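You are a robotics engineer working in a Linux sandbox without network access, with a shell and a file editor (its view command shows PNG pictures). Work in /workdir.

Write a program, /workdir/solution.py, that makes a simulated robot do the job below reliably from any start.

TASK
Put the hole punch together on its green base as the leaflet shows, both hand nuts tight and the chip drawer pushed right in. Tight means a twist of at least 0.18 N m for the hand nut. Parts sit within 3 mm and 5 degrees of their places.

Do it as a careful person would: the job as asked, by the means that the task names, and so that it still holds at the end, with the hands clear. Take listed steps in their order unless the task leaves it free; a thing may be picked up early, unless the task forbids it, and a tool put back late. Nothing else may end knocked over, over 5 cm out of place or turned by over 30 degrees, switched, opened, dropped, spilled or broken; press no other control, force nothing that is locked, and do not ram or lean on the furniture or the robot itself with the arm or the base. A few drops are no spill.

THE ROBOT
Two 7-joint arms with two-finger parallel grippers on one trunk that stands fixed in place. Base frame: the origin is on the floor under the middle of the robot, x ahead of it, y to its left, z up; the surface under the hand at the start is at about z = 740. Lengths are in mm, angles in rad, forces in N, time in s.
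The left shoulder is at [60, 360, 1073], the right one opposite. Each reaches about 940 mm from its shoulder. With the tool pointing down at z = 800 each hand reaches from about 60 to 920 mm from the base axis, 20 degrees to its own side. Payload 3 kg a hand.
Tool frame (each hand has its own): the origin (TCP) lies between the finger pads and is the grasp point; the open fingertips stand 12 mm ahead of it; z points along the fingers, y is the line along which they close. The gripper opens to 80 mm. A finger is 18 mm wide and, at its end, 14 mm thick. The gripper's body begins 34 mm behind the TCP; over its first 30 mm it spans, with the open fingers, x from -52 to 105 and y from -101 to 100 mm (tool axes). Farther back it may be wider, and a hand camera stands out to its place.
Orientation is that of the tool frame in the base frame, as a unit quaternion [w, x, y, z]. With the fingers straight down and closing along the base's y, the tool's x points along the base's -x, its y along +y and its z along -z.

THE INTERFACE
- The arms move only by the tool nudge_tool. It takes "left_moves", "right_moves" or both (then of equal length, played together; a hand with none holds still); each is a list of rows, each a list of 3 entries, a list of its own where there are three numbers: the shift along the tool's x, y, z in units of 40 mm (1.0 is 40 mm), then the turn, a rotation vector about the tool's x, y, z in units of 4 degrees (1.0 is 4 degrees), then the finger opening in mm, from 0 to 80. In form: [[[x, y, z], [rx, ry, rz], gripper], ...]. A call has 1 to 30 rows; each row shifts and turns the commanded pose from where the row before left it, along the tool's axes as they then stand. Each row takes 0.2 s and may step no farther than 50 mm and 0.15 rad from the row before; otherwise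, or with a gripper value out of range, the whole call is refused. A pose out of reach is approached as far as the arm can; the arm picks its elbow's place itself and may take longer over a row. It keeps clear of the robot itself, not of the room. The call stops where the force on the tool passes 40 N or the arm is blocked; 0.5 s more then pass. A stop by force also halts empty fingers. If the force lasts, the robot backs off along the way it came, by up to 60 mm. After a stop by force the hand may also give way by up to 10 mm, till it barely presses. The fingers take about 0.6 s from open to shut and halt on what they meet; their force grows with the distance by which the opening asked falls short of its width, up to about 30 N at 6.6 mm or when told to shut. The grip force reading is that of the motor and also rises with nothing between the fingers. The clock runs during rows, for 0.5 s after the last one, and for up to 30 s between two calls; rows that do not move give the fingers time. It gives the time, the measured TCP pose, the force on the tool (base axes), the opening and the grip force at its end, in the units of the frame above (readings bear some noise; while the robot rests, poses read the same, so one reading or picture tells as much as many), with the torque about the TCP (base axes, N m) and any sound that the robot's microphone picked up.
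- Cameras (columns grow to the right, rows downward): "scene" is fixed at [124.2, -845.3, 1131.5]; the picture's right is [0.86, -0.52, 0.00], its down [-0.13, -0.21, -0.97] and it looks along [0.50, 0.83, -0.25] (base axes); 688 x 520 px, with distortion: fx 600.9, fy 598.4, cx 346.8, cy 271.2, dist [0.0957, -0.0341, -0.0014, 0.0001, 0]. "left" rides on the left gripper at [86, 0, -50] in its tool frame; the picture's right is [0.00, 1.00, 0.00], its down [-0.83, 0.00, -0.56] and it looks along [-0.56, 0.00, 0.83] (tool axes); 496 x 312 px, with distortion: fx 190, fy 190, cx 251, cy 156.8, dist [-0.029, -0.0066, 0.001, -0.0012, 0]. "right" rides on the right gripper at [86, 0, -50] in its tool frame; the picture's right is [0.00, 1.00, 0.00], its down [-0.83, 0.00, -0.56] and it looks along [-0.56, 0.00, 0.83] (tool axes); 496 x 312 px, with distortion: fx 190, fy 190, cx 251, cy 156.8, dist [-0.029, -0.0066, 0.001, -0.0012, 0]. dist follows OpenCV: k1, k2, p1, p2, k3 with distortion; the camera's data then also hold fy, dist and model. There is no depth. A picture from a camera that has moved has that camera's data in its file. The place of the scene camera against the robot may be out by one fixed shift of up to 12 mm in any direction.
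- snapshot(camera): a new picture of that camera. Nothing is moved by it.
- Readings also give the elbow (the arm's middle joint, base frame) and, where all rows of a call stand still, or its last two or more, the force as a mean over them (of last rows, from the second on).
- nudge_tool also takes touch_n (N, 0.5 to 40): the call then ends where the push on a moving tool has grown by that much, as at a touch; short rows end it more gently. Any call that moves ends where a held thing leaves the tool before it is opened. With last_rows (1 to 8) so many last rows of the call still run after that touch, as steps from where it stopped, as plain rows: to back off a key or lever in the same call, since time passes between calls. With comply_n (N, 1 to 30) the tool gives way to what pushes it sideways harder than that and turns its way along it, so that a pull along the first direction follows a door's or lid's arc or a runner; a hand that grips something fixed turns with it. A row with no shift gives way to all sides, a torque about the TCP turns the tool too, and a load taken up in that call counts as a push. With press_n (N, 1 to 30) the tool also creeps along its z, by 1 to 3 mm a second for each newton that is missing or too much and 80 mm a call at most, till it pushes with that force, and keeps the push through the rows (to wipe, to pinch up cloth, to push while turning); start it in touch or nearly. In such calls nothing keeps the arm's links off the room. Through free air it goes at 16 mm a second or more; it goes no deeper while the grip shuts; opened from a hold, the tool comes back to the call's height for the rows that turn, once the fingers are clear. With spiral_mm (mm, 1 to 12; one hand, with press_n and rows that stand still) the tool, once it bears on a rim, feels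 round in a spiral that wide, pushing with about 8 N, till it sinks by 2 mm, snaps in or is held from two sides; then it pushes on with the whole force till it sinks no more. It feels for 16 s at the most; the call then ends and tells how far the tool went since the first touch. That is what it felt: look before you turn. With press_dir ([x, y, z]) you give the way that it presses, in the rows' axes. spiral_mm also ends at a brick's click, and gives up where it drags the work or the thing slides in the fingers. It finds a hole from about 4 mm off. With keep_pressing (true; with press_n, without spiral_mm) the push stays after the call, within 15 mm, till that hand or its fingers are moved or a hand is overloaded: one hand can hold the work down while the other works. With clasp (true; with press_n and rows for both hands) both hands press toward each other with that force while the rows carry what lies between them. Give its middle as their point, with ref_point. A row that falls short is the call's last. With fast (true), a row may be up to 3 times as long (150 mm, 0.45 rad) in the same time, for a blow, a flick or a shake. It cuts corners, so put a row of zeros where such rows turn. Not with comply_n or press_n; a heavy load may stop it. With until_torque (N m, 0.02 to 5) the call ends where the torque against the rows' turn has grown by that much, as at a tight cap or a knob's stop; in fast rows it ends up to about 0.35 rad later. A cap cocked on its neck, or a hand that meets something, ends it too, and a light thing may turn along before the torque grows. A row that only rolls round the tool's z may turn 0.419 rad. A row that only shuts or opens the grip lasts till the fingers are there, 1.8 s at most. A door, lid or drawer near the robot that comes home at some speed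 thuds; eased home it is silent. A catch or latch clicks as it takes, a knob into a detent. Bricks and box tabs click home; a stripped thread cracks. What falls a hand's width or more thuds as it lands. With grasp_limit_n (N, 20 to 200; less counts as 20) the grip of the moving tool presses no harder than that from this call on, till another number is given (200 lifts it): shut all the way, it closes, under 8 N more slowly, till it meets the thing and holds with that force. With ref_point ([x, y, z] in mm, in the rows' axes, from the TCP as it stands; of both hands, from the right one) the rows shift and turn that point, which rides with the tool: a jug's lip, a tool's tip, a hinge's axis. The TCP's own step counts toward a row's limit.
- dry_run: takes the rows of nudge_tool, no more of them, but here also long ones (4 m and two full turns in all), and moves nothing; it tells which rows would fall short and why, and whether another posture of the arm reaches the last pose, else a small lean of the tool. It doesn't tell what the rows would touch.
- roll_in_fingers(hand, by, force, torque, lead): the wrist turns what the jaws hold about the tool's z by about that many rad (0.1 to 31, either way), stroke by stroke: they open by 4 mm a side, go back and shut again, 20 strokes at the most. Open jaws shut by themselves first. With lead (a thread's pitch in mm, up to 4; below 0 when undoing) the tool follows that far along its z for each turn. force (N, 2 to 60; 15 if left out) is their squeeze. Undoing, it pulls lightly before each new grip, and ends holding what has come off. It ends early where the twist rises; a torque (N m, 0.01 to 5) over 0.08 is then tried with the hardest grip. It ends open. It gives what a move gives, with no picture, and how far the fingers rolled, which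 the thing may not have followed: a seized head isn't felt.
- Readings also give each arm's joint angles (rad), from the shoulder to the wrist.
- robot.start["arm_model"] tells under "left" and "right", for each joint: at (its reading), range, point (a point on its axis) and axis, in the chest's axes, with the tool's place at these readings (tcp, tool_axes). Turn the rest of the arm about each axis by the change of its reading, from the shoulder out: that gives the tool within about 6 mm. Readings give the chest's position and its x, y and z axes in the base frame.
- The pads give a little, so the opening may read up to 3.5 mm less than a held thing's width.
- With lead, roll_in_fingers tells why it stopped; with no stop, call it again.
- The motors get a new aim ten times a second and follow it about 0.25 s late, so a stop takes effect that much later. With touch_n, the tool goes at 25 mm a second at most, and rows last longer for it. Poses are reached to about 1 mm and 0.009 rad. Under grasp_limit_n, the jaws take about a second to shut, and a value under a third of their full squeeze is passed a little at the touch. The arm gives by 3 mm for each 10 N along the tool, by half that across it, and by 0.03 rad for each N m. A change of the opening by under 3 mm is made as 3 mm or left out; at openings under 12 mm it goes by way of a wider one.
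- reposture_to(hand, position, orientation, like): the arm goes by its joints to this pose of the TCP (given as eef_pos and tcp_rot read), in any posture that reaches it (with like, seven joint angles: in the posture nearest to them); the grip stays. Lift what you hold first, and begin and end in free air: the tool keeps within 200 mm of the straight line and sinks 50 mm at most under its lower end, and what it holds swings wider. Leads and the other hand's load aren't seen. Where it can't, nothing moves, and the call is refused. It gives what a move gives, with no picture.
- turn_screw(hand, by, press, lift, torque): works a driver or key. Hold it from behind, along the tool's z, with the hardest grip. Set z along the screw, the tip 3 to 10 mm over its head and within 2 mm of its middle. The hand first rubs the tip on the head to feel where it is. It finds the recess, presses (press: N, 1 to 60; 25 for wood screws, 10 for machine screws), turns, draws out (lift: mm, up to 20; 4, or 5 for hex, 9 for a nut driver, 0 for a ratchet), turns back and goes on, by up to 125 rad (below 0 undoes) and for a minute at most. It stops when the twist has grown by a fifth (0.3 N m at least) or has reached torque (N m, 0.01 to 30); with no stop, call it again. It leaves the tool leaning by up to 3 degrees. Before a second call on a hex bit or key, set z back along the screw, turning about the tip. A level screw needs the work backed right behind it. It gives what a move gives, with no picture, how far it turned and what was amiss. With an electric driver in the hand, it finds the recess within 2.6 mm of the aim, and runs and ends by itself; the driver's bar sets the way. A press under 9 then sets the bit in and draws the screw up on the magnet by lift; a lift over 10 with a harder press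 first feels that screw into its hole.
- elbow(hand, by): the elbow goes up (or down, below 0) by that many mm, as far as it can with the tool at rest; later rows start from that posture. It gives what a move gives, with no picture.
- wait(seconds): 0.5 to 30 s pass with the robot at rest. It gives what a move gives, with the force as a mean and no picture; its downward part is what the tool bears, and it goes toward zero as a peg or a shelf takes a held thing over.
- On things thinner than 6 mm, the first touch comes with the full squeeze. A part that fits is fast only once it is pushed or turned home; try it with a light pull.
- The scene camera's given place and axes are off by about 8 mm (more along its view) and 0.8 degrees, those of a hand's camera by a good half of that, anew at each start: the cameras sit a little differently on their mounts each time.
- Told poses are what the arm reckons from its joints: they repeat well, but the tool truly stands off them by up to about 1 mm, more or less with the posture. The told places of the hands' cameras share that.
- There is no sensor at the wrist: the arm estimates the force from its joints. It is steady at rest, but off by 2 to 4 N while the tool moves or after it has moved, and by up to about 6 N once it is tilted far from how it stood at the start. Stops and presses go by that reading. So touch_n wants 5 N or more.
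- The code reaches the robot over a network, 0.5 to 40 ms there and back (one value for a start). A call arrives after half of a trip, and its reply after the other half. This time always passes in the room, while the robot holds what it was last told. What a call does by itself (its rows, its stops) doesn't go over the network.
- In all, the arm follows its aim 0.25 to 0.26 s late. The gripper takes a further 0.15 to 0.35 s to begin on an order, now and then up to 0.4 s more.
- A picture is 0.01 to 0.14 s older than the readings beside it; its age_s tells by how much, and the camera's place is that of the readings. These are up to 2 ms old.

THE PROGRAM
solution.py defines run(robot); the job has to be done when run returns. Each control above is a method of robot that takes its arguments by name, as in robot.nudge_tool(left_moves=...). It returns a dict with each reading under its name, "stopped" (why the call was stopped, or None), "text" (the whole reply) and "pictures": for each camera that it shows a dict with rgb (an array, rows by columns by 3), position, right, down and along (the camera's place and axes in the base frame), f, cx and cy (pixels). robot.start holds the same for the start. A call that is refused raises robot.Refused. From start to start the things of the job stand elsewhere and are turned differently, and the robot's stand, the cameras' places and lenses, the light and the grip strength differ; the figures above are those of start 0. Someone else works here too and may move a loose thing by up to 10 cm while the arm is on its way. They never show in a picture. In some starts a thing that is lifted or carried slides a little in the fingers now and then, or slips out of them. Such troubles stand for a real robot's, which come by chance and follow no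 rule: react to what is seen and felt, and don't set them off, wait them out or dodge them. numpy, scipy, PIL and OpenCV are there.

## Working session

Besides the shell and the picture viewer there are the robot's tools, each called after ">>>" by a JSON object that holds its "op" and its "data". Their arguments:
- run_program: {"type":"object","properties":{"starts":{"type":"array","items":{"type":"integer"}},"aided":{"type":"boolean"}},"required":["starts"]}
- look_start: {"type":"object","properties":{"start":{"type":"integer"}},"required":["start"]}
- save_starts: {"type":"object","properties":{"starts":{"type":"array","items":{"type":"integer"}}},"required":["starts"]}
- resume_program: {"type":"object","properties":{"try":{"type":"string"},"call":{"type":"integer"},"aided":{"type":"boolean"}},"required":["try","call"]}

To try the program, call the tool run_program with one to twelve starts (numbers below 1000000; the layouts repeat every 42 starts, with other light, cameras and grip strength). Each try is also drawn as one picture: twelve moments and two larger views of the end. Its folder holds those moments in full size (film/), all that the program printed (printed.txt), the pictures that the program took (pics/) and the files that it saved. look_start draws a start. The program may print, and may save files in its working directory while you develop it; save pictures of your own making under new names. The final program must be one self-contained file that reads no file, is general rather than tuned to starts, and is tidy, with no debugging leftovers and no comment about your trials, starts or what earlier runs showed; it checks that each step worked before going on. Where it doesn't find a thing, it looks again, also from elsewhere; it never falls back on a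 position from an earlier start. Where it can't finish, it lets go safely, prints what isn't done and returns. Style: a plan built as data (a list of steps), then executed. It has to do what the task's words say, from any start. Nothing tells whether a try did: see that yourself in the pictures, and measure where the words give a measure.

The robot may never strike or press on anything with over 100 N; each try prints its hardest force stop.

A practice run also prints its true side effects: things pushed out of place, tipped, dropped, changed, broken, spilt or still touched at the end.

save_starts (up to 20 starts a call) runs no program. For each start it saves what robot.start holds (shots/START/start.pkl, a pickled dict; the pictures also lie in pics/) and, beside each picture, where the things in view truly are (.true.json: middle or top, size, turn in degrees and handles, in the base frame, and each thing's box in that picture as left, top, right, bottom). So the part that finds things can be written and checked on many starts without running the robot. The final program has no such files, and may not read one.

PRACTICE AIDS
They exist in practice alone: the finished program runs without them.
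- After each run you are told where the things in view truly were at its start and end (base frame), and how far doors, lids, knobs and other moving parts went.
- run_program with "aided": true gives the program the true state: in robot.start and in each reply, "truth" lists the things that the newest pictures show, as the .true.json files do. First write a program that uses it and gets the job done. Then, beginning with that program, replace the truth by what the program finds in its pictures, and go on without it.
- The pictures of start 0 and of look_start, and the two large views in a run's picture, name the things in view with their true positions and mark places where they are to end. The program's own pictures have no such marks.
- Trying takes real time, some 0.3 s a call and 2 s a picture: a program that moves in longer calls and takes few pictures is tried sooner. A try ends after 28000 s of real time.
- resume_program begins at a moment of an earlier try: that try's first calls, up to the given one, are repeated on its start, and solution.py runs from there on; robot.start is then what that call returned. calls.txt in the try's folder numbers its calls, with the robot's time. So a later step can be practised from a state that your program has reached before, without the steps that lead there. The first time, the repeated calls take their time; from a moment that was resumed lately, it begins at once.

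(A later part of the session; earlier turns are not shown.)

```bash
cd /workdir && cat src/60_steps.py src/70_motion.py
```

```text
# ---------------------------------------------------------------- the leaflet

@dataclass
class Step:
    """One step of the plan. Seats are places in the frame of the base.

    A part comes in along 'way', lined up with the part 'on'. It first meets that part 'mouth' short of its
    seat, where it must be within 'play' of its line. The rim of its tightest hole lies 'rim' beyond the mouth.
    It gets so many tries for each grip and is pushed with 'force' (N) at most. The hand needs room to let go
    'drop' short of the seat, and goes on by 'reserve' in case the part lies deeper in the fingers than it seems.
    Without 'by_sight' the picture taken at the mouth is too poor for more than telling a large slide in the fingers.
    """
    words: str
    action: str
    kind: Kind = None
    seats: tuple = ()
    on: Kind = BASE
    mouth: float = 0.0
    rim: float = 0.0
    drop: float = 0.0
    reserve: float = 0.0
    play: float = 0.6
    way: tuple = (0, 0, -1)
    tries: int = 2
    force: float = 8.0
    by_sight: bool = True


PLAN = [
    Step("find the base and the parts", "survey"),
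    Step("lay the die plate over the studs", "fit", DIE, [(0, 0, 28)], mouth=42),
    Step("drop a spacer on each stud", "fit", SPACER, [(x, y, 34) for x, y in STUDS], mouth=36),
    Step("move parts away that the punch would shut in", "make_room"),
    Step("set the guide block on the spacers", "fit", GUIDE, [(0, 0, 39)], mouth=31),
    Step("start a hand nut on each stud", "fit", NUT, [(x, y, 64) for x, y in STUDS], mouth=6),
    Step("turn both hand nuts tight", "tighten", NUT, [(x, y, 57) for x, y in STUDS]),
    Step("stand a spring in each counterbore", "fit", SPRING, [(x, y, 53) for x, y in ROW], GUIDE, mouth=4),
    Step("put a pin through each spring", "fit", PIN, [(x, y, 39) for x, y in ROW], GUIDE, mouth=40,
         rim=26, drop=10, reserve=4, tries=1, by_sight=False),
    Step("slip the press bar over the posts", "fit", BAR, [(0, -10, 88)], GUIDE, mouth=21),
    Step("start the chip drawer in its slot", "fit", DRAWER, [(0, -52, 2.1)],
         mouth=40, play=0.8, way=(0, 1, 0), tries=1, force=14, by_sight=False),
    Step("push the chip drawer right in", "push_home", DRAWER, [(0, -22, 2)]),
]
FITTING = {step.kind: step for step in PLAN if step.action == "fit"}
STOCK = {BOARD: 1, DIE: 1, GUIDE: 1, REST: 1, BAR: 1, DRAWER: 1, NUT: 2, SPACER: 2, SPRING: 4, PIN: 4}


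def kinds_before(kind):
    return list(itertools.takewhile(lambda other: other is not kind, FITTING))


class Unfinished(Exception):
    """The job cannot go on."""


class Bench:
    """What stands on the table, and the choice of the next thing to move."""

    def __init__(self, hands):
        self.hands, self.base = hands, None
        self.things, self.seated = [], []

    def loose(self, *kinds):
        return [thing for thing in self.things if thing.kind in (kinds or FITTING) and thing not in self.seated]

    def without(self, *things):
        return [thing for thing in self.things if thing not in things]

    def replace(self, old, new):
        self.things = self.without(old) + ([new] if new else [])
        self.seated = [thing for thing in self.seated if thing is not old]

    def enter_seated(self, old, kind, seat):
        self.replace(old, Thing(kind, seat))
        self.seated.append(self.things[-1])

    def doubted(self, thing):
        """Whether the hands have missed a loose thing so often that it may be something else."""
        misses = [miss for hand in self.hands for miss in hand.misses if np.linalg.norm(miss[:3, 3] - thing.middle) < 35]
        return len(misses) > 1 and thing in self.loose()

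    def seats(self, step):
        return [self.base.pose @ shift(*seat) for seat in step.seats]

    def free_seats(self, step):
        taken = [thing.pose for thing in self.seated if thing.kind is step.kind]
        return [seat for seat in self.seats(step) if all(abs((inverse(seat) @ pose)[0, 3]) > 10 for pose in taken)]

    def fitting(self, thing, relief):
        """The best way to put the thing straight into a free seat. Inner seats go first, for their room."""
        step = FITTING[thing.kind]
        seats = self.free_seats(step)
        innermost = min(distance(seat, self.base.pose) for seat in seats)
        goals = [likes_of(step.kind, seat) for seat in seats if distance(seat, self.base.pose) < innermost + 1]
        return transfer(self.hands, thing, np.concatenate(goals), relief, ("fit",), step.drop)

    def at_its_turn(self, thing):
        """The relief as it will be when the thing is to be fitted."""
        earlier = kinds_before(thing.kind)
        built = [Thing(kind, seat) for kind in earlier for seat in self.free_seats(FITTING[kind])]
        return Relief(self.without(*self.loose(*earlier, thing.kind)) + built)

    def moving_aside(self, thing, others, freeing=None):
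        """The best way to bring the thing to a place from which it can be fitted, and the cost of it all.

        With 'freeing' it must also leave room to take that other thing.
        """
        relief, later = Relief(others), self.at_its_turn(thing)

        def onward(moved):
            blocked = freeing and not self.can_take(freeing, [other for other in others if other is not freeing] + [moved])
            return cost_of(self.fitting(moved, later)) + 99 * bool(blocked)

        options = []
        for tilt in [tilt for tilt in thing.kind.lies if tilt == thing.kind.lies[0] or tilt == 90]:
            options.append(lift_aside(self.hands, thing, tilt, self.base, relief, onward))
            if options[-1][0] < 25:
                return options[-1]
        return min(*options, drag_aside(self.hands, thing, relief, onward), key=lambda pair: pair[0])

    def can_take(self, thing, others):
        thing, relief = squared(thing), Relief(others)
        return any(stances(self.hands, rolls_of(thing) @ hold.tool, hold.width, relief)
                   for hold in holds(thing.kind, round(thing.tilt), ("fit", "lift")))

    def next_move(self, step):
        """A loose part of this step, or one that is in its way; how to move it; and whether that fits it."""
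        parts = self.loose(step.kind)
        ways = [self.fitting(part, Relief(self.without(part))) for part in parts]
        options = [(cost_of(way), part, way, True) for part, way in zip(parts, ways)]
        for part in parts if min(map(cost_of, ways)) > 8 else ():
            cost, way = self.moving_aside(part, self.without(part))
            options.append((cost + 3, part, way, False))
            for other in neighbours(part, self.loose()) if min(option[0] for option in options) > 12 else ():
                if self.can_take(part, self.without(part, other)) and not self.can_take(part, self.without(part)):
                    cost, way = self.moving_aside(other, self.without(other), freeing=part)
                    options.append((cost + 6, other, way, False))
        cost, *best = min(options, key=lambda option: option[0])
        return best if cost < 99 else None

    def early_move(self, part):
        """A way to move the part aside now, if it would be hard to take once the punch has grown."""
        later = cost_of(self.fitting(part, self.at_its_turn(part)))
        cost, way = self.moving_aside(part, self.without(part)) if later > 6 else (0, None)
        return way if cost + 3 < later else None


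# ---------------------------------------------------------------- getting about and looking

# Places of the camera: to the right of the base, behind it and above the table; then yaw and lean.
SURVEY = {
    "right": [(20, -200, 220, 0, 20), (0, -100, 170, 0, -15), (100, 0, 190, 80, 5), (20, 110, 220, 170, 22),
              (300, 30, 230, 90, 15), (250, -200, 220, 0, 20), (430, -170, 250, 0, 20), (330, 60, 240, -60, 10)],
    "left": [(-20, -200, 220, 0, 20), (0, -100, 170, 0, -15), (-100, 0, 190, -80, 5), (-20, 110, 220, -170, 22),
             (-300, 30, 230, -90, 15), (-250, -200, 230, 0, 15), (-200, 0, 240, 60, 10)],
}
AROUND = [(0, -90, 210, 0, -5), (90, 20, 200, 80, 0), (-90, 20, 200, -80, 0)]
FRONT = [(45, -140, 175, 15, -15), (-45, -140, 175, -15, -15)]
PERCHES = (28, 34, 57)
LEAST_SUPPORT = 0.11


class Scout(Bench):
    """Moves the hands about the table and keeps track of what is on it."""

    def __init__(self, hands):
        super().__init__(hands)
        self.just_seen = []

    def drawn_in(self, hand, pose):
        """A pose high up and well within reach, in the same direction from the shoulder."""
        out = (pose[:3, 3] - hand.arm.shoulder) * [1, 1, 0]
        return placed(pose, hand.arm.shoulder * [1, 1, 0] + unit(out) * 480 + Z * max(1000, pose[2, 3]))

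    def glide(self, hand, target, joints, points, relief):
        """Goes over everything to the target if the arm gets there in about that posture; else gives None."""
        for winding in (0, 1, -1):
            path = arch(hand.pose, target, points, relief, winding)
            passed = hand.arm.track(hand.joints, path)
            if passed is not None and (joints is None or np.abs(passed[-1] - joints).max() < 0.7) \
                    and relief.room(forearms(hand.arm, passed)).min() > 0:
                return hand.follow(path)
        return None

    def travel(self, hand, target, joints=None):
        """Takes a hand and its load to the target, with the other hand out of the way; tells whether it got there."""
        for other in self.hands:
            if other is not hand:
                self.park(other)
        return self.go(hand, target, joints)

    def go(self, hand, target, joints=None):
        points = np.concatenate([BODY, fingers(hand.width), fingers(max(hand.opening, hand.width)),
                                 *([apply(hand.load.pose, hand.load.kind.points)] if hand.load else [])])
        relief = Relief(self.things)
        joints = hand.arm.postures(target[None])[0][0] if joints is None else joints
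        arrived = self.glide(hand, target, joints, points, relief)
        if arrived is None:
            note("reposture", hand.side, hand.joints, joints)  #D
            if self.glide(hand, self.drawn_in(hand, hand.pose), None, points, relief) is None:
                hand.rise(max(10, 950 - hand.pose[2, 3]))
            halfway = self.drawn_in(hand, target)
            way_in = hand.arm.track(joints, interpolate(target, halfway, 35))
            hand.reposture(halfway, joints if way_in is None else way_in[-1])
            arrived = not hand.stopped and self.glide(hand, target, None, points, relief)
        if not arrived or distance(hand.pose, target) > 3: note("travel", arrived, hand.stopped, hand.pose[:3, 3], target[:3, 3])  #D
        return bool(arrived) and distance(hand.pose, target) < 8

    def park(self, hand):
        parked = shift(380, np.sign(hand.arm.shoulder[1]) * 480, 1080) @ DOWN
        if distance(hand.pose, parked) > 40:
            self.go(hand, parked)

    def look_from(self, hand, centre, places):
        """Pictures from places around a point of the table, as near to them as the arm gets."""
        views, relief, hand.opening = [], Relief(self.things), 80.0
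        for right, back, height, yaw, lean in places:
            tool = shift(centre[0] + back, centre[1] - right, TABLE + height) @ spin(Z, yaw) @ spin(Y, lean) @ DOWN
            tool = tool @ shift(*-hand.mount[:3, 3])
            inward = unit((hand.arm.shoulder - tool[:3, 3]) * [1, 1, 0])
            tools = np.array([shift(*inward * way) @ tool for way in range(0, 300, 15)])
            tools[:, 2, 3] += (relief.shortfall(spread_over(tools, np.r_[BODY, fingers(80)]))[:, -1] + 15).clip(0)
            joints, slack = hand.arm.postures(tools)
            usable = np.flatnonzero((slack > 0.12) & (relief.room(forearms(hand.arm, joints)) == len(MARGINS)))
            if len(usable) and self.travel(hand, tools[usable[0]], joints[usable[0]]):
                views.append(hand.look())
        return views

    def look_all_over(self, centre):
        return [view for hand in reversed(self.hands) for view in self.look_from(hand, centre, SURVEY[hand.side])]

    def whole_table(self):
        return Area(self.base.pose[:3, 3] - [330, 570, 0], self.base.pose[:3, 3] + [300, 560, 0])

    def find_base(self, views):
        """The base, as well as cameras that aren't calibrated yet can tell, with its slot toward the robot."""
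        guessed = guesses(BASE, views, Area((350, -450), (950, 450)), [], 3, BASE.lifts)
        found = [confirm(guess, views, [], (8, 8, 0, 0, 0, 5)) for guess in guessed]
        if not found:
            return None
        pose = max(found, key=lambda base: base.support).pose
        pose[2, 3] = TABLE
        return Thing(BASE, pose if pose[0, 1] > 0 else pose @ spin(Z, 180))

    def survey(self, _step):
        views = [hand.look() for hand in self.hands]
        for _ in range(3):
            guess = self.find_base(views)
            centre = guess.middle if guess else np.array([620, 0, TABLE])
            views = self.look_all_over(centre)
            for hand in self.hands:
                hand.learn_table([view for view in views if view.hand is hand])
            guess = self.find_base(views)
            if guess and np.linalg.norm((guess.middle - centre)[:2]) < 40:
                self.base = calibrate(guess, views)
                note("base", self.base.pose[:3, 3], bearing(self.base.pose[:3, 0]), self.base.support)  #D
                if self.base.support > 0.2:
                    self.things = [self.base]
                    return self.take_stock(views, self.whole_table(), first=True)
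        raise Unfinished("the green base was not found")

    def refit(self, thing, views, others, spread=(2, 2, 0.7, 2, 2, 4), least=LEAST_SUPPORT):
        """The thing where the views show it now, or None if it is no longer about there."""
        seen = rested(confirm(thing, views, others, spread), views, others)
        note("  refit", thing.kind.name, "%.2f" % seen.support, seen.middle, seen.middle - thing.middle, "tilt %.0f" % seen.tilt)  #D
        return seen if seen.support > least else None

    def sits(self, kind, seat, views, others, least=LEAST_SUPPORT):
        """Whether the views show a thing of that kind in the seat."""
        seen = confirm(Thing(kind, seat), views, others, (1, 1, 1.5, 1.5, 1.5, 1), (6, 3, 2))
        note("  sits", kind.name, "%.2f" % seen.support, seen.middle, seen.middle - apply(seat, kind.middle), "tilt %.0f" % seen.tilt)  #D
        return seen.support > least and np.linalg.norm(seen.middle - apply(seat, kind.middle)) < 2.8 and seen.tilt < 7

    def shown(self, thing, views):
        """How many times over the nearer views show the thing."""
        blockers = solids_of(neighbours(thing, self.things))
        return sum(visible_points(thing, view, blockers)[1] for view in views
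                   if np.linalg.norm(thing.middle - view.camera[:3, 3]) < 330)

    def missing(self, kind):
        return STOCK[kind] - sum(thing.kind is kind and not self.doubted(thing) for thing in self.things)

    def take_stock(self, views, area, first=False, least=LEAST_SUPPORT):
        """Checks the loose things that the views show well, and looks in the area for all that are missing."""
        before = list(self.things)
        for thing in self.loose():
            if self.shown(thing, views) > 1.2:
                self.replace(thing, self.refit(thing, views, self.without(thing), least=0.7 * least))
        for kind in STOCK:
            if first and kind is NUT:
                self.things += find_clutter(views, area, self.things)
            if kind in FITTING and not first and not any(self.free_seats(FITTING[other]) for other in kinds_before(kind)):
                self.look_at_seats(FITTING[kind], views, least)
            on_base = Area(self.base.middle - [50, 115, 0], self.base.middle + [50, 115, 0])
            for where, lifts in [(area, kind.lifts)] + [(on_base, PERCHES)] * (kind in FITTING and not first):
                if self.missing(kind) > 0:
                    found = search(kind, views, where, self.things, self.missing(kind), lifts)
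                    note("  found", kind.name, self.missing(kind), lifts, *[(t.middle.round(), round(t.support, 2)) for t in found])  #D
                    self.things += [thing for thing in found if thing.support > least]
        self.just_seen = self.without(*before)

    def look_at_seats(self, step, views, least):
        """Takes note of parts that sit in seats thought to be free."""
        for seat in self.free_seats(step):
            there = next((thing for thing in self.loose(step.kind) if np.linalg.norm(thing.middle - apply(seat, step.kind.middle)) < 8), None)
            if (there or self.missing(step.kind) > 0) and self.sits(step.kind, seat, views, self.without(there), least):
                self.enter_seated(there, step.kind, seat)

    def nearest_hand(self, point):
        return min(self.hands, key=lambda hand: np.linalg.norm(hand.arm.shoulder - point))

    def look_around(self, point, places=AROUND, forget=None):
        note("look_around", point)  #D
        views = self.look_from(self.nearest_hand(point), point, places)
        self.replace(forget, None)
        self.take_stock(views, Area(point - 170, point + 170))

    def look_afresh(self, thing):
        """Looks for a thing around its place as if it had never been seen."""
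        self.look_around(thing.middle, forget=thing)

    def look_for(self, kind):
        """Looks all over the table for a missing part, from ever other places and with ever less doubt."""
        views = []
        for offset, least in (((0, 0, 0), LEAST_SUPPORT), ((-90, 70, 0), 0.08), ((40, -80, 0), 0.055)):
            note("look_for", kind.name)  #D
            views += self.look_all_over(self.base.middle + offset)
            self.take_stock(views, self.whole_table(), least=least)
            if self.missing(kind) <= 0 or not all(map(self.doubted, self.loose(kind))):
                break

    def check_row(self):
        """Looks at the springs and pins from the front; those that are gone from their seats are looked for."""
        covered = any(thing.kind is BAR for thing in self.seated)
        views, fallen = [], [thing for thing in self.seated if thing.kind in (SPRING, PIN) and not covered]
        for places in (FRONT, AROUND):
            if fallen:
                views += self.look_from(self.nearest_hand(self.base.middle), self.base.middle, places)
                fallen = [thing for thing in fallen if not self.sits(thing.kind, thing.pose, views, self.without(thing), 0.07)]
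        for thing in fallen:
            self.replace(thing, None)
        if fallen:
            self.take_stock(views, Area(self.base.middle - 200, self.base.middle + 200))
```

```bash
cd /workdir && cat src/80_job.py src/35_hand.py
```

```text
# ---------------------------------------------------------------- the work

HOVER = 42.0
TOUCH = 8.0
STANDOFF = 4.0
THREAD_PITCH = 1.25
FREE_QUARTER_TURNS = 22
TIGHT_TORQUE = 0.35


class Job(Scout):
    """Carries out the steps of the plan."""

    def sight(self, thing, way):
        """Brings the hand over a thing. Gives the thing as it lies now, or None if it isn't about there."""
        hand, sure, self.just_seen = way.take.hand, thing in self.just_seen, []
        hand.opening = way.take.opening
        if not self.travel(hand, shift(z=HOVER) @ way.take.tool, way.take.joints):
            hand.misses.append(way.take.tool)
            return None
        views = [hand.look()]
        seen = self.refit(way.thing, views, self.without(thing))
        if seen and np.linalg.norm(seen.middle - thing.middle) < 5:
            return squared(seen)
        return way.thing if sure or self.shown(thing, views) < 0.3 else None

    def take(self, thing, way):
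        """Grips a thing, which becomes the hand's load if that works."""
        hand, hold, seen = way.take.hand, way.hold, self.sight(thing, way)
        if not seen:
            return self.look_afresh(thing)
        tool = seen.pose @ hold.tool
        if distance(tool, way.take.tool) > 1 and not stances([hand], shift(z=0.5) @ tool[None], hold.width, Relief(self.without(thing))):
            note("  no longer clear")  #D
            return self.replace(thing, seen)
        hand.follow([shift(z=24) @ tool] * 2)
        hand.follow([shift(z=height) @ tool for height in (22, 15, 8, 3, 0, 0)], touch_n=TOUCH)
        note("  at grip", hand.pose[:3, 3] - tool[:3, 3], hand.stopped[:20])  #D
        if distance(hand.pose, tool) < 2.5:
            slip = apply(inverse(tool), hand.pose[:3, 3]) * [1, 0, 1]
            hand.grip(0)
            note("  width", hand.width, hand.force)  #D
            if hold.width - 5 < hand.width < hold.width + 4 or hold.use == "lift" and hand.width > 2:
                hand.load = Thing(thing.kind, shift(*-slip) @ inverse(hold.tool))
                return self.replace(thing, None)
            hand.grip(way.take.opening)
        hand.misses.append(tool)
        hand.rise(HOVER)
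        return self.look_afresh(thing)

    def in_hand(self, load, view, by_sight):
        """The load as the view shows it between the fingers. How far off it is, a small one shows poorly.

        The top of a spring looks like the tip of the pin above it, so a pin is never taken to have come out farther.
        """
        now = Thing(load.kind, view.tool @ load.pose)
        others, grip = neighbours(now, self.things), view.tool @ shift(z=6)
        ray = placed(swing(Z, now.middle - view.camera[:3, 3]), grip[:3, 3])
        near = fit(now, [view], others, (1.2, 1.2, 0.2, 0.3, 0.3, 1.5), (6, 3, 2), ray)
        seen = likelier(near, fit(now, [view], others, (2, 0.5, 2, 1, 5, 1), (12, 8, 5, 3, 2), grip))
        note("  in hand %.2f" % seen.support, "" if seen is near else "FREE(%.2f)" % near.support, (inverse(view.tool) @ seen.pose)[:3, 3] - load.pose[:3, 3], turn_vector(inverse(view.tool) @ seen.pose @ inverse(load.pose)))  #D
        if load.kind is PIN:
            seen.pose = seen.pose @ shift(z=max(0, (inverse(seen.pose) @ now.pose)[2, 3] - 1))
        believed = seen.support > LEAST_SUPPORT and (by_sight or seen is not near)
        return Thing(load.kind, inverse(view.tool) @ seen.pose) if believed else load

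    def correction(self, kind, view, point, *blockers):
        """How the part of the punch that the view shows near a point stands off its known place."""
        known = next(thing for thing in (self.base, *self.seated) if thing.kind is kind)
        others = neighbours(known, self.things) + list(blockers)
        seen = fit(known, [view], others, (0.8, 0.8, 0.4, 0.1, 0.1, 0.3), (4, 2), shift(*point))
        note("  correction %.2f" % seen.support, apply(seen.pose @ inverse(known.pose), point) - point)  #D
        return seen.pose @ inverse(known.pose) if seen.support > LEAST_SUPPORT else np.eye(4)

    def line_up(self, hand, goal, step):
        """Brings the load to the goal by sight."""
        load, kind = hand.load, hand.load.kind
        lead = Z * 2 * kind.middle[2] * (goal[2, 2] < 0)
        marks = np.array([lead] if kind.round else [hole.pose[:3, 3] for hole in kind.holes] or kind.solids[0].corners)
        for attempt in range(6):
            if not hand.load:
                break
            if attempt < 1 + step.by_sight:
                view = hand.look()
                hand.load = self.in_hand(load, view, step.by_sight)
                held = Thing(kind, view.tool @ hand.load.pose)
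                aim = self.correction(step.on, view, apply(goal, lead), held) @ goal if step.by_sight else goal
            now = hand.pose @ hand.load.pose
            if kind.round:
                aim = placed(swing(now[:3, 2], aim[:3, 2]) @ now, aim[:3, 3])
            errors = apply(aim, marks) - apply(now, marks)
            note("  off", errors[np.linalg.norm(errors, axis=1).argmax()], "%.1f" % angle_between(now[:3, 2], aim[:3, 2]))  #D
            if np.hypot(*errors.T[:2]).max() < step.play * (1 + attempt / 6) and np.abs(errors[:, 2]).max() < 1 \
                    and angle_between(now[:3, 2], aim[:3, 2]) < 2.5:
                break
            hand.ease(aim @ inverse(hand.load.pose))

    def push_in(self, hand, step, depth):
        """Pushes the load straight in, and feels for the hole if it stops on its rim; tells whether it got in."""
        inward, start = self.base.pose[:3, :3] @ step.way, hand.pose
        rim, doubt = STANDOFF + step.rim, 2.3 + step.reserve
        hand.follow([shift(*inward * way_in) @ start for way_in in (2, 4, 6, *np.arange(depth, 6.5, -4)[::-1], depth)], touch_n=step.force)
        gone = (hand.pose[:3, 3] - start[:3, 3]) @ inward
        note("  insert", "%.1f of %.1f" % (gone, depth), hand.pose[:3, 3] - start[:3, 3], hand.force, hand.stopped[30:90])  #D
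        if hand.load and abs(gone - rim) < doubt and inward[2]:
            hand.feel_in(inward)
            gone = (hand.pose[:3, 3] - start[:3, 3]) @ inward
            note("  feel", "%.1f" % gone, hand.pose[:3, 3] - start[:3, 3], hand.force, hand.stopped[30:90])  #D
        if gone > max(rim + doubt, 0.8 * depth):
            return True
        hand.slide(shift(*-inward * gone) @ hand.pose, 5)
        return False

    def insert(self, hand, way):
        """Brings the load into its seat; tells whether it got in."""
        step = FITTING[way.thing.kind]
        depth = STANDOFF + step.mouth + step.reserve - (way.give.tool[2, 3] - (way.goal @ way.hold.tool)[2, 3])
        before = shift(*self.base.pose[:3, :3] @ step.way * -(step.mouth + STANDOFF)) @ way.goal
        if not self.travel(hand, before @ inverse(hand.load.pose), way.give.joints):
            return False
        for _ in range(step.tries):
            if hand.load:
                self.line_up(hand, before, step)
            if hand.load: truth(hand, step.kind, hand.pose @ hand.load.pose, way.goal)  #D
            if hand.load and self.push_in(hand, step, depth):
                return True
        return False

    def drag(self, hand, way):
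        hand.rise(2)
        hand.slide(shift(*(way.goal - way.thing.pose)[:3, 3]) @ hand.pose, 8, touch_n=2 * TOUCH)
        return hand.rise(-2)

    def put_down(self, hand, stance):
        arrived = self.travel(hand, shift(z=22) @ stance.tool, stance.joints)
        if arrived:
            hand.follow([shift(z=height) @ stance.tool for height in (15, 8, 3, 0, 0)], touch_n=TOUCH)
        return arrived

    def move(self, thing, way, fits):
        """Takes a thing to its seat or to another place, and sees where it ends."""
        note("MOVE", thing.kind.name, "fit" if fits else way.hold.use, way.take.hand.side, thing.middle, "->", way.goal[:3, 3], "w", way.hold.width, way.take.opening, way.give.opening, "cost %.0f %.0f %.0f" % (way.hold.cost, way.take.cost, way.give.cost))  #D
        hand = way.take.hand
        self.take(thing, way)
        if not hand.load:
            return
        if way.hold.use == "drag":
            done = self.drag(hand, way)
        else:
            done = hand.rise(HOVER) and hand.load and (self.insert(hand, way) if fits else self.put_down(hand, way.give))
        if not hand.load:
            hand.rise(HOVER)
            self.look_around(hand.pose[:3, 3])
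        elif done:
            self.let_go(hand, way.give.opening, way.goal if fits else None)
        else:
            hand.misses.append(way.give.tool)
            self.get_rid_of(hand)
        if fits:
            self.check_row()

    def get_rid_of(self, hand):
        """Puts the load down in a free place, from where it can be taken afresh."""
        note("get rid")  #D
        relief, kind, hold = Relief(self.things), hand.load.kind, Hold(inverse(hand.load.pose), hand.width, 0, "lift")
        hand.rise(15)
        for tilt, first in itertools.product(kind.lies[:2], (0, 60, 120)):
            places = free_places(kind, tilt, self.base, relief)[first:first + 60]
            stance = len(places) and stances([hand], letting_go(places, kind, hold), hold.width, relief).get(hand)
            if not hand.load or stance and self.put_down(hand, stance):
                break
        if hand.load:
            self.let_go(hand, min(hold.width + 14, 80), None)
        else:
            self.look_around(hand.pose[:3, 3])

    def let_go(self, hand, opening, seat):
        """Opens, draws back and looks where the load has ended."""
        left, hand.load = Thing(hand.load.kind, hand.pose @ hand.load.pose), None
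        hand.grip(opening)
        hand.rise(HOVER)
        views = [hand.look()]
        if seat is not None and self.sits(left.kind, seat, views, self.things):
            self.enter_seated(None, left.kind, seat)
        elif seat is not None:
            self.things.append(Thing(left.kind, seat))
            self.look_around(left.middle, FRONT + AROUND)
        elif seen := self.refit(left, views, self.things, (4, 4, 3, 4, 4, 8)):
            self.things.append(seen)
        else:
            self.things.append(left)
            self.look_afresh(left)
        truth(hand, left.kind, self.things[-1].pose, None)  #D

    def fit(self, step):
        """Fills the step's seats, after any earlier seats that have come free again."""
        dead_ends = 0
        for _ in range(8 + 5 * len(step.seats)):
            for kind in kinds_before(step.kind):
                if self.free_seats(FITTING[kind]):
                    self.fit(FITTING[kind])
            dump_state(self, self.number)  #D
            if not self.free_seats(step):
                return
            if all(map(self.doubted, self.loose(step.kind))):
                self.look_for(step.kind)
            choice = self.free_seats(step) and self.loose(step.kind) and self.next_move(step)
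            if choice:
                self.move(*choice)
            elif self.free_seats(step):
                dead_ends += 1 if self.loose(step.kind) else 2
                if dead_ends > 2:
                    raise Unfinished(f"no {step.kind.name} was found in a place where it can be taken")
                for part in self.loose(step.kind):
                    self.nearest_hand(part.middle).misses.append(part.pose)
                    self.look_afresh(part)
        raise Unfinished(f"a {step.kind.name} would not go in")

    def make_room(self, _step):
        for kind in (NUT, SPRING, PIN, BAR, DRAWER):
            for _ in range(2 * STOCK[kind]):
                choice = next(((part, way) for part in self.loose(kind) if (way := self.early_move(part))), None)
                if choice is None:
                    break
                self.move(*choice, fits=False)

    def tighten(self, step):
        for seat in self.seats(step):
            nut = min((thing for thing in self.seated if thing.kind is NUT), key=lambda nut: distance(nut.pose, seat))
            if not any(self.screw_down(nut, seat) for _ in range(2)):
                raise Unfinished("a hand nut would not go tight")
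            self.enter_seated(nut, NUT, seat)

    def screw_down(self, nut, seat):
        """Turns a nut by quarter turns across the row, where the fingers clear the posts; tells whether it is tight."""
        strokes = np.array([[seat @ shift(z=19) @ spin(Z, middle + side) @ DOWN for side in (45, 30, 0, -45)] for middle in (0, 180)])
        options = []
        for hand, stroke in itertools.product(self.hands, strokes):
            joints, slack = hand.arm.postures(stroke)
            merit = slack.min().clip(max=0.45) - np.linalg.norm(hand.arm.shoulder - seat[:3, 3]) / 2000
            options.append((merit - (np.ptp(joints[:, 6]) > 2), hand, stroke, joints))
        _, hand, stroke, joints = max(options, key=lambda option: option[0])
        hand.opening = 42.0
        if not self.travel(hand, shift(z=30) @ stroke[2], joints[2]):
            return False
        wide, narrow, across, _ = self.correction(BASE, hand.look(), seat[:3, 3]) @ stroke
        hand.slide(across, 8, touch_n=2 * TOUCH)
        for _ in range(FREE_QUARTER_TURNS):
            hand.roll_to(wide)
            hand.follow([wide, *(wide @ spin(Z, angle) for angle in range(0, 91, 15))], [hand.opening] + [0] * 7)
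            note("  stroke", hand.width, hand.force, hand.torque[2], hand.stopped[:40])  #D
        held = 0
        for _ in range(16):
            hand.roll_to(narrow)
            hand.follow([narrow] * 2)
            held = held + 1 if hand.twist(65, TIGHT_TORQUE, THREAD_PITCH) else 0
            note("  twist", held, "%.0f" % wrapped(heading(narrow) - heading(hand.pose)), hand.stopped[:60])  #D
            if held == 2:
                break
        hand.roll_to(across)
        hand.rise(HOVER)
        down = held == 2 and self.sits(NUT, seat, [hand.look()], self.without(nut), 0.04)
        return down or held == 2 and self.sits(NUT, seat, self.look_from(hand, seat[:3, 3], AROUND), self.without(nut), 0.04)

    def push_home(self, step):
        """Pushes on the end of the drawer's handle with shut fingers, harder if the drawer stays short."""
        seat = self.seats(step)[0]
        drawer = next(thing for thing in self.seated if thing.kind is DRAWER)
        inward = seat[:3, 1]
        ends = np.array([seat @ shift(0, -58, 15) @ spin(X, 10) @ spin(Z, yaw) @ DOWN for yaw in (90, 270)])
        options = stances(self.hands, ends, 2, Relief(self.without(drawer)))
        hand = min(options, key=lambda hand: options[hand].cost, default=self.nearest_hand(seat[:3, 3]))
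        end = options[hand].tool if options else ends[0]
        note("push", options and options[hand].cost)  #D
        for force in (15, 25, 38):
            hand.opening = 0.0
            if self.travel(hand, shift(*-inward * 42) @ end):
                hand.slide(shift(*inward * force / 3) @ end, 4, touch_n=force)
            short = (end[:3, 3] - hand.pose[:3, 3]) @ inward
            note("  pushed", short, hand.force, hand.stopped[:30])  #D
            hand.slide(shift(*-inward * 30) @ hand.pose, 15)
            hand.opening = 80.0
            hand.rise(HOVER)
            seen = fit(Thing(DRAWER, seat), [hand.look()], self.without(drawer), (2, 2, 0.5, 0.3, 0.3, 1))
            note("  drawer", seen.support, seen.pose[:3, 3] - seat[:3, 3])  #D
            truth(hand, DRAWER, seat, seat)  #D
            if short < 1.5 and seen.support > LEAST_SUPPORT and distance(seen.pose, seat) < 2.5:
                return self.enter_seated(drawer, DRAWER, seat)
        raise Unfinished("the chip drawer stays short of its place")

    def stand_clear(self):
        for hand in self.hands:
            if hand.load:
                self.get_rid_of(hand)
            self.park(hand)


def run(robot):
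    job = Job([Hand(robot, side) for side in SIDES])
    first = load_state(job)  #D
    for number, step in enumerate(PLAN):
        if number < first: continue  #D
        job.number = number  #D
        try:
            dump_state(job, number)  #D
            note("STEP", step.words)  #D
            getattr(job, step.action)(step)
        except (Unfinished, robot.Refused) as trouble:
            note("UNFINISHED", trouble)  #D
            print(f"Not done, because {trouble}:", "; ".join(step.words for step in PLAN[number:]))
            break
    job.stand_clear()


# ---------------------------------------------------------------- hands

def rows_for(step, opening):
    """The fewest rows that make this step of the tool."""
    way, turn = step[:3, 3].round(3), turn_vector(step).round(3)
    most = 8.2 if way.any() or turn[:2].any() else 23
    count = int(max(1, np.ceil(np.linalg.norm(way) / 48), np.ceil(np.linalg.norm(turn) / most)))
    return [[(apply(spin(turn, -done / count), way) / count / 40).tolist(), (turn / count / 4).tolist(), float(opening)]
            for done in range(count)]


class Hand:
    """One arm with its gripper and camera. Its load is what it holds, in the tool's frame."""

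    def __init__(self, robot, side):
        start = robot.start
        self.robot, self.side = robot, side
        self.arm = Kinematics(start["arm_model"][side], pose_of(start["chest position"], start["chest axes"]))
        self.offset, self.opening, self.load, self.misses = np.eye(4), 80.0, None, []
        self.read(start)
        picture = start["pictures"][side]
        self.mount = self.told_mount = inverse(self.told) @ pose_of(picture["position"], [picture[k] for k in ("right", "down", "along")])
        self.learn_table([View(picture, self)])

    @property
    def pose(self):
        return self.offset @ self.told

    def learn_table(self, views):
        upper = np.concatenate([tints(view.rgb[:200:4, ::4]).reshape(-1, 3) for view in views])
        self.table_tint = commonest(upper, [0.02, 0.02, 0.3])

    def read(self, reply):
        w, x, y, z = reply[self.side + "_tcp_rot"]
        self.told = pose_of(reply[self.side + "_eef_pos"], Rotation.from_quat([x, y, z, w]).as_matrix().T)
        self.joints = np.array(reply[self.side + "_joint angles"])
        self.width = reply[self.side + "_width"]
        self.force = np.array(reply[self.side + "_wrist_force"])  #D
        self.torque = np.array(reply[self.side + "_ft_torque"])  #D
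        self.stopped = reply["stopped"] or ""
        if self.load and (self.width < 2 or "left the tool" in self.stopped):
            note("LOST", self.load.kind.name, self.pose[:3, 3], self.width, self.stopped[:80])  #D
            self.load = None

    def follow(self, path, openings=None, **options):
        """Runs through these poses; tells whether nothing stopped the hand."""
        legs = zip([self.pose, *path], path, openings or itertools.repeat(self.opening))
        rows = [row for start, end, opening in legs for row in rows_for(inverse(start) @ end, opening)]
        for first in range(0, len(rows), 30):
            self.read(self.robot.nudge_tool(**{self.side + "_moves": rows[first:first + 30]}, **options))
            if self.stopped:
                return False
        return True

    def slide(self, target, stride=40.0, **options):
        return self.follow(interpolate(self.pose, target, stride), **options)

    def ease(self, target):
        """A small correction, made by way of a little hop because the joints stick."""
        self.follow([shift(z=4) @ target, target, target])

    def feel_in(self, inward):
        """Presses gently that way and circles until the load sinks into its hole."""
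        self.follow([self.pose], press_n=7, spiral_mm=3, press_dir=(inward @ self.pose[:3, :3]).tolist())

    def twist(self, degrees, torque, pitch):
        """Turns what lies between the fingers down its thread; tells whether it took that torque."""
        self.read(self.robot.roll_in_fingers(hand=self.side, by=np.radians(degrees).item(), force=40, torque=torque, lead=pitch))
        return "torque asked for" in self.stopped

    def roll_to(self, pose):
        """Opens, and only then rolls to the heading of that pose."""
        self.follow([self.pose, self.pose @ spin(Z, wrapped(heading(self.pose) - heading(pose)))])

    def rise(self, height):
        return self.slide(shift(z=height) @ self.pose, 15)

    def grip(self, opening):
        self.opening = opening
        self.follow([self.pose])

    def reposture(self, target, joints):
        x, y, z, w = Rotation.from_matrix(target[:3, :3]).as_quat()
        try:
            self.read(self.robot.reposture_to(hand=self.side, position=target[:3, 3].tolist(),
                                              orientation=[w, x, y, z], like=joints.tolist()))
        except self.robot.Refused:
            return False
        return not self.stopped

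    def look(self):
        return View(self.robot.snapshot(camera=self.side)["pictures"][self.side], self)
```

```bash
cd /workdir && cat src/45_find.py src/50_room.py
```

```text
# ---------------------------------------------------------------- finding things

class Area:
    """A level grid over a part of the table; rows run along x, columns along y."""

    def __init__(self, low, high, step=2.0):
        self.low, self.high, self.step = np.array(low[:2], float), np.array(high[:2], float), step
        self.grid = np.mgrid[low[0]:high[0]:step, low[1]:high[1]:step, 0:1][..., 0].transpose(1, 2, 0).copy()

    def level(self, height):
        return self.grid + height * Z

    def cells(self, points):
        return np.round((points[..., :2] - self.low) / self.step).astype(np.int32)

    def cover(self, image, points, value):
        """Paints the convex hull of the points."""
        cv2.fillConvexPoly(image, cv2.convexHull(np.ascontiguousarray(self.cells(points)[:, ::-1])), value)

    def seen(self, view, colour, height, known):
        """How well each cell at that height goes with the colour in a view, and what the view's word weighs."""
        eye = view.camera[:3, 3]
        local = apply(inverse(view.camera), self.level(height)).astype(np.float32)
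        pixels = view.pixels(local)
        weight = sample(view.open_pixels(), pixels)
        for thing in known:
            for solid in thing.kind.solids:
                corners = apply(thing.pose, solid.corners)
                if corners[:, 2].max() > height:
                    corners[:, 2] = corners[:, 2].clip(height, eye[2] - 10)
                    self.cover(weight, eye + (corners - eye) * (eye[2] - height) / (eye[2] - corners[:, 2:]), 0)
        nearness = 200 / np.sqrt(local[..., 0] ** 2 + local[..., 1] ** 2 + local[..., 2] ** 2)
        return view.likeness(colour, pixels), weight * nearness ** 3

    def blend(self, views, colour, height, known):
        shares, weights = np.array([self.seen(view, colour, height, known) for view in views]).transpose(1, 0, 2, 3)
        return (shares * weights).sum(axis=0) / (weights.sum(axis=0) + 0.02)


def resting(kind, tilt, lift):
    """The pose of a thing that rests with its middle over the origin."""
    pose = spin(X, tilt) @ shift(*-kind.middle)
    return shift(0, 0, TABLE + lift + kind.fringe - apply(pose, kind.points)[:, 2].min()) @ pose


def guesses(kind, views, area, known, count, lifts):
    """The poses at which the kind's cross-section goes best with the colours seen from above."""
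    area = Area(area.low, area.high, 4.0 if kind.radius > 50 else 2.0)
    found, span = [], area.step * np.ceil(kind.radius / area.step + 3)
    around = Area([-span, -span], [span + 1, span + 1], area.step)
    for tilt, lift in itertools.product(kind.lies, lifts):
        rest = resting(kind, tilt, lift)
        height = TABLE + lift + 4 if tilt else min(apply(rest, kind.solids[0].corners)[:, 2].max() - 2, TABLE + lift + 44)
        shares = area.blend(views, kind.colour, height, known)
        yaws = [0] if kind.round and tilt % 180 == 0 else range(0, 360, 6 if kind.radius > 50 else 12)
        best, best_yaw = np.zeros_like(shares), np.zeros_like(shares)
        for yaw in yaws:
            gaps = Solids([(spin(Z, yaw) @ rest, kind.solids)]).gaps(around.level(height).reshape(-1, 3))
            inside, ring = gaps < 0, (gaps > 1) & (gaps < 3 * area.step)
            stencil = np.float32(inside / inside.sum() - ring / ring.sum()).reshape(around.grid.shape[:2])
            scores = signal.fftconvolve(shares, stencil[::-1, ::-1], "same")
            best_yaw[scores > best] = yaw
            best = np.maximum(best, scores)
        peaks = (best > 0.22) & (best == ndimage.maximum_filter(best, int(kind.radius / area.step) | 1))
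        found += [(score, shift(*place) @ spin(Z, yaw) @ rest)
                  for score, place, yaw in zip(best[peaks], area.grid[peaks], best_yaw[peaks])]
    return [Thing(kind, pose) for _, pose in sorted(found, key=lambda guess: -guess[0])[:count]]


def visible_points(thing, view, others):
    """The pixels of those of the thing's inner points that a view shows, and their share of all."""
    points = apply(thing.pose, thing.kind.core)
    pixels = view.project(points)
    shown = view.shows(pixels) & ~others.crossed(points, view.camera[:3, 3])
    return pixels[shown], shown.mean()


def best_views(thing, views, others, count=4):
    blockers = solids_of(others)
    merits = np.array([visible_points(thing, view, blockers)[1] ** 2 / np.linalg.norm(thing.middle - view.camera[:3, 3])
                       for view in views])
    return [views[i] for i in np.argsort(-merits)[:count] if merits[i] > 0.25 * merits.max()]


def colour_fill(thing, views, others):
    """The share of the thing's place that has its colour; less where it is hardly seen."""
    blockers, filled, weights = solids_of(others), 0.0, 0.2
    for view in views:
        pixels, share = visible_points(thing, view, blockers)
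        weight = share * (200 / np.linalg.norm(thing.middle - view.camera[:3, 3])) ** 2
        if share:
            filled += weight * view.likeness(thing.kind.colour, pixels[None]).mean()
            weights += weight
    return filled / weights


def neighbours(thing, things):
    return [other for other in things if other is not thing
            and np.linalg.norm(other.middle - thing.middle) < other.kind.radius + thing.kind.radius + 70]


def confirm(guess, views, known, spread=(4, 4, 2, 4, 4, 5), reaches=(8, 5, 3, 2)):
    """The guess fitted to the best views; its support then tells both edges and colour."""
    others = neighbours(guess, known)
    thing = fit(guess, best_views(guess, views, others), others, spread, reaches)
    thing.support *= colour_fill(thing, views, others) ** 2
    return thing


def likelier(expected, free):
    """The fit that keeps to what is expected, unless the free one is clearly the better."""
    return free if free.support > 1.25 * expected.support + 0.05 else expected


def rested(thing, views, known):
    """The thing fitted anew as it would rest on a level top, if it is about there or has nothing else to rest on."""
    kind, axis, points = thing.kind, thing.pose[:3, 2], apply(thing.pose, thing.kind.points)
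    alone = kind.round and solids_of(neighbours(thing, known)).gaps(points).min() > 6
    tilt = min(kind.lies, key=lambda tilt: abs(tilt - thing.tilt))
    height = min((apply(resting(kind, tilt, lift), kind.middle)[2] for lift in ([0] if alone else kind.lifts)),
                 key=lambda height: abs(height - thing.middle[2]))
    if not alone and (abs(tilt - thing.tilt) > 10 or not -7 < thing.middle[2] - height < 5):
        return thing
    turn = turn_vector(swing(axis, apply(spin(unit(np.cross(Z, axis)), tilt), Z) if tilt % 180 else Z * np.sign(axis[2])))
    level = Thing(kind, nudged(thing.pose, np.r_[0, 0, height - thing.middle[2], turn], kind.middle))
    level = confirm(level, views, known, (2, 2, 0.1, 0.05, 0.05, 3), (5, 3, 2))
    return level if alone or points[:, 2].min() < TABLE - 2 else likelier(level, thing)


def clashes(thing, things, share=0.15):
    return (solids_of(neighbours(thing, things)).gaps(apply(thing.pose, thing.kind.core)) < 0).mean() > share


def variants(guess, views, known):
    """Those of the guess and its lookalikes that have room and about the right colour, and are worth a fit."""
    kind, others = guess.kind, neighbours(guess, known)
    things = [Thing(kind, guess.pose @ turn) for turn in (np.eye(4), *kind.lookalikes)]
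    fills = np.array([0 if clashes(thing, others, 0.25) else colour_fill(thing, views, others) for thing in things])
    least, most = (0.5, 2 if guess.tilt < 45 else 1) if kind is PIN else (0.35, 5)
    return [things[i] for i in np.argsort(-fills)[:most] if fills[i] > least]


def credit(thing, known):
    """The thing's support, lessened where it would reach into the table.

    That of a pin is also lessened on its tip with nothing to lean on, and among edges of its own colour.
    """
    points = apply(thing.pose, thing.kind.points)
    support = thing.support * (0.6 if points[:, 2].min() < TABLE - 3.5 else 1)
    if thing.kind is not PIN:
        return support
    alike = [other for other in known if other.kind is not PIN and other.kind.colour == PIN.colour]
    propped = thing.tilt > 45 or solids_of([other for other in known if other not in alike]).gaps(points).min() < 4
    return support * (1 - 0.75 * (solids_of(alike).gaps(points) < 9).mean()) * (1 if propped else 0.3)


def search(kind, views, area, known, count, lifts):
    """Up to so many things of a kind that aren't known yet, the best supported first."""
    found = []
    for guess in guesses(kind, views, area, known, 100 if kind is PIN else 3 * count + 5, lifts):
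        sure = [thing for thing in found if credit(thing, known) > (0.25 if kind is PIN else 0.45)]
        if len(sure) >= count:
            break
        tried, found = found + [confirm(variant, views, known) for variant in variants(guess, views, known + sure)], []
        for thing in sorted(tried, key=lambda thing: -credit(thing, known)):
            if thing.support > 0.05 and not clashes(thing, known + found):
                found.append(thing)
    found = [rested(thing, views, known) for thing in found[:count]]
    return [Thing(kind, thing.pose, credit(thing, known)) for thing in found]


def find_clutter(views, area, known):
    """Stand-ins for the larger things on the table that are no part of the punch.

    Those that reach the back of the area are taken for leaflets on their stands, the others for loaded trays.
    """
    bare = np.zeros(area.grid.shape[:2], np.float32)
    for view in views:
        share, weight = area.seen(view, "table", TABLE, [])
        bare = np.maximum(bare, cv2.blur(share * (weight > 0.03), (3, 3)))
    for thing in known:
        for solid in thing.kind.solids:
            area.cover(bare, apply(thing.pose, solid.corners), 1)
    covered = ndimage.binary_opening(bare < 0.6, np.ones((11, 11)))
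    covered |= ndimage.binary_closing(covered, np.ones((9, 9)))
    labels, count = ndimage.label(covered)
    clutter = []
    for region in (labels == label for label in range(1, count + 1)):
        points = area.grid[region][:, :2]
        if region[-1].any():
            columns = np.flatnonzero(region.any(axis=0))
            front = area.grid[region.argmax(axis=0)[columns], columns]
            nearest = front[front[:, 0] <= np.percentile(front[:, 0], 60), :2]
            line = cv2.fitLine(np.float32(nearest), cv2.DIST_L1, 0, 0.01, 0.01)[:, 0]
            pose = shift(*line[2:], TABLE) @ spin(Z, bearing(line) % 180 - 180)
            local = apply(inverse(pose), front)
            ends = local[np.abs(local[:, 1]) < 20, 0]
            sides = ends.min() - 4, ends.max() + 4
            sheet, lip = box(sides, (0, 340), (-100, 5), "steel"), box(sides, (-3, 30), (0, 16), "steel")
            sheet.pose = spin(X, 55) @ sheet.pose
            clutter.append(Thing(Kind("leaflet", [sheet, lip], pitch=30), pose))
        elif len(points) * area.step ** 2 > 1500:
            middle, size, yaw = cv2.minAreaRect(np.float32(points))
            tiers = [box(*np.outer(np.maximum(np.array(size) - inset, 10), [-0.5, 0.5]), (0, height), "wood")
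                     for inset, height in ((6, 8), (44, 33))]
            clutter.append(Thing(Kind("tray", tiers, pitch=30), shift(*middle, TABLE) @ spin(Z, yaw)))
    return clutter


# ---------------------------------------------------------------- room to move

def skin(solids, pitch):
    """Points on the faces of these solids."""
    points = np.concatenate([solid.filling(pitch) for solid in solids])
    return points[Solids([(np.eye(4), solids)]).gaps(points) > -0.1]


BODY = skin([box((-21, 21), (-103, 103), (-47, -33)), box((-33, 33), (-103, 103), (-110, -47)),
             box((-54, -28), (-20, 20), (-83, -45)), box((77, 113), (-20, 20), (-86, -45)),
             box((30, 95), (-12, 12), (-135, -72)), rod(0, 0, 100, (-170, -110))], 7)
FINGER = skin([box((-9.5, 9.5), (0, 15.5), (-4, 12)), box((-10, 10), (0, 21), (-13, -4)),
               box((-11, 11), (0, 27), (-36, -13))], 2.5)
BALL = unit(skin([box((-1, 1), (-1, 1), (-1, 1))], 0.6))


def fingers(opening):
    finger = FINGER + Y * opening / 2
    return np.concatenate([finger, finger * [1, -1, 1]])


def spread_over(poses, points):
    return points @ poses[:, :3, :3].transpose(0, 2, 1) + poses[:, None, :3, 3]


def forearms(arm, joints):
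    """Points on the wrist and the forearm, for each posture."""
    points = arm.forward(joints)[1]
    elbow, wrist = points[:, None, 3], points[:, None, 5]
    return np.concatenate([wrist + share * (elbow - wrist) + radius * BALL
                           for share, radius in ((0, 80), (0.2, 75), (0.45, 60), (0.7, 60))], axis=1)


class Relief:
    """The height of what stands on the table, widened by each of the margins."""
    LOW, SIZE = np.array([200, -800]), np.array([1000, 1600])

    def __init__(self, things):
        self.tops = np.zeros((*self.SIZE, len(MARGINS)), np.float32)
        for thing in things:
            corner, tops = thing.tops
            low, high = np.maximum(corner - self.LOW, 0), np.minimum(corner - self.LOW + tops.shape[:2], self.SIZE)
            if (high > low).all():
                window = self.tops[low[0]:high[0], low[1]:high[1]]
                skip = low - corner + self.LOW
                np.maximum(window, tops[skip[0]:, skip[1]:][:len(window), :window.shape[1]], out=window)

    def shortfall(self, points):
        """For each set of points and each margin: how far the set would have to rise to be clear."""
        cells = (points[..., :2] - self.LOW + 0.5).astype(int).clip(0, self.SIZE - 1)
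        return (self.tops[cells[..., 0], cells[..., 1]] - np.float32(points[..., 2:] - TABLE)).max(axis=-2)

    def room(self, points):
        """For each set of points: how many of the margins it keeps."""
        return (self.shortfall(points) < 0).sum(axis=-1)

    def clearings(self, points):
        """For each set of points: its least level distance from anything that stands on the table."""
        free = ndimage.distance_transform_edt(self.tops[::4, ::4, 1] <= 0) * 4
        cells = ((points[..., :2] - self.LOW) / 4 + 0.5).astype(int).clip(0, np.array(free.shape) - 1)
        return free[cells[..., 0], cells[..., 1]].min(axis=-1)


def arch(start, end, points, relief, winding=0):
    """A path from start to end that takes the tool's points over everything in between."""
    line = np.array([start, *interpolate(start, end, 35, winding)])
    level = (line[:, 2, 3] + relief.shortfall(spread_over(line, points))[:, -1]).max() + 12
    line[:, 2, 3] = line[:, 2, 3].clip(level)
    return [*interpolate(start, line[0], 35), *line, line[-1], *interpolate(line[-1], end, 25), end]
```

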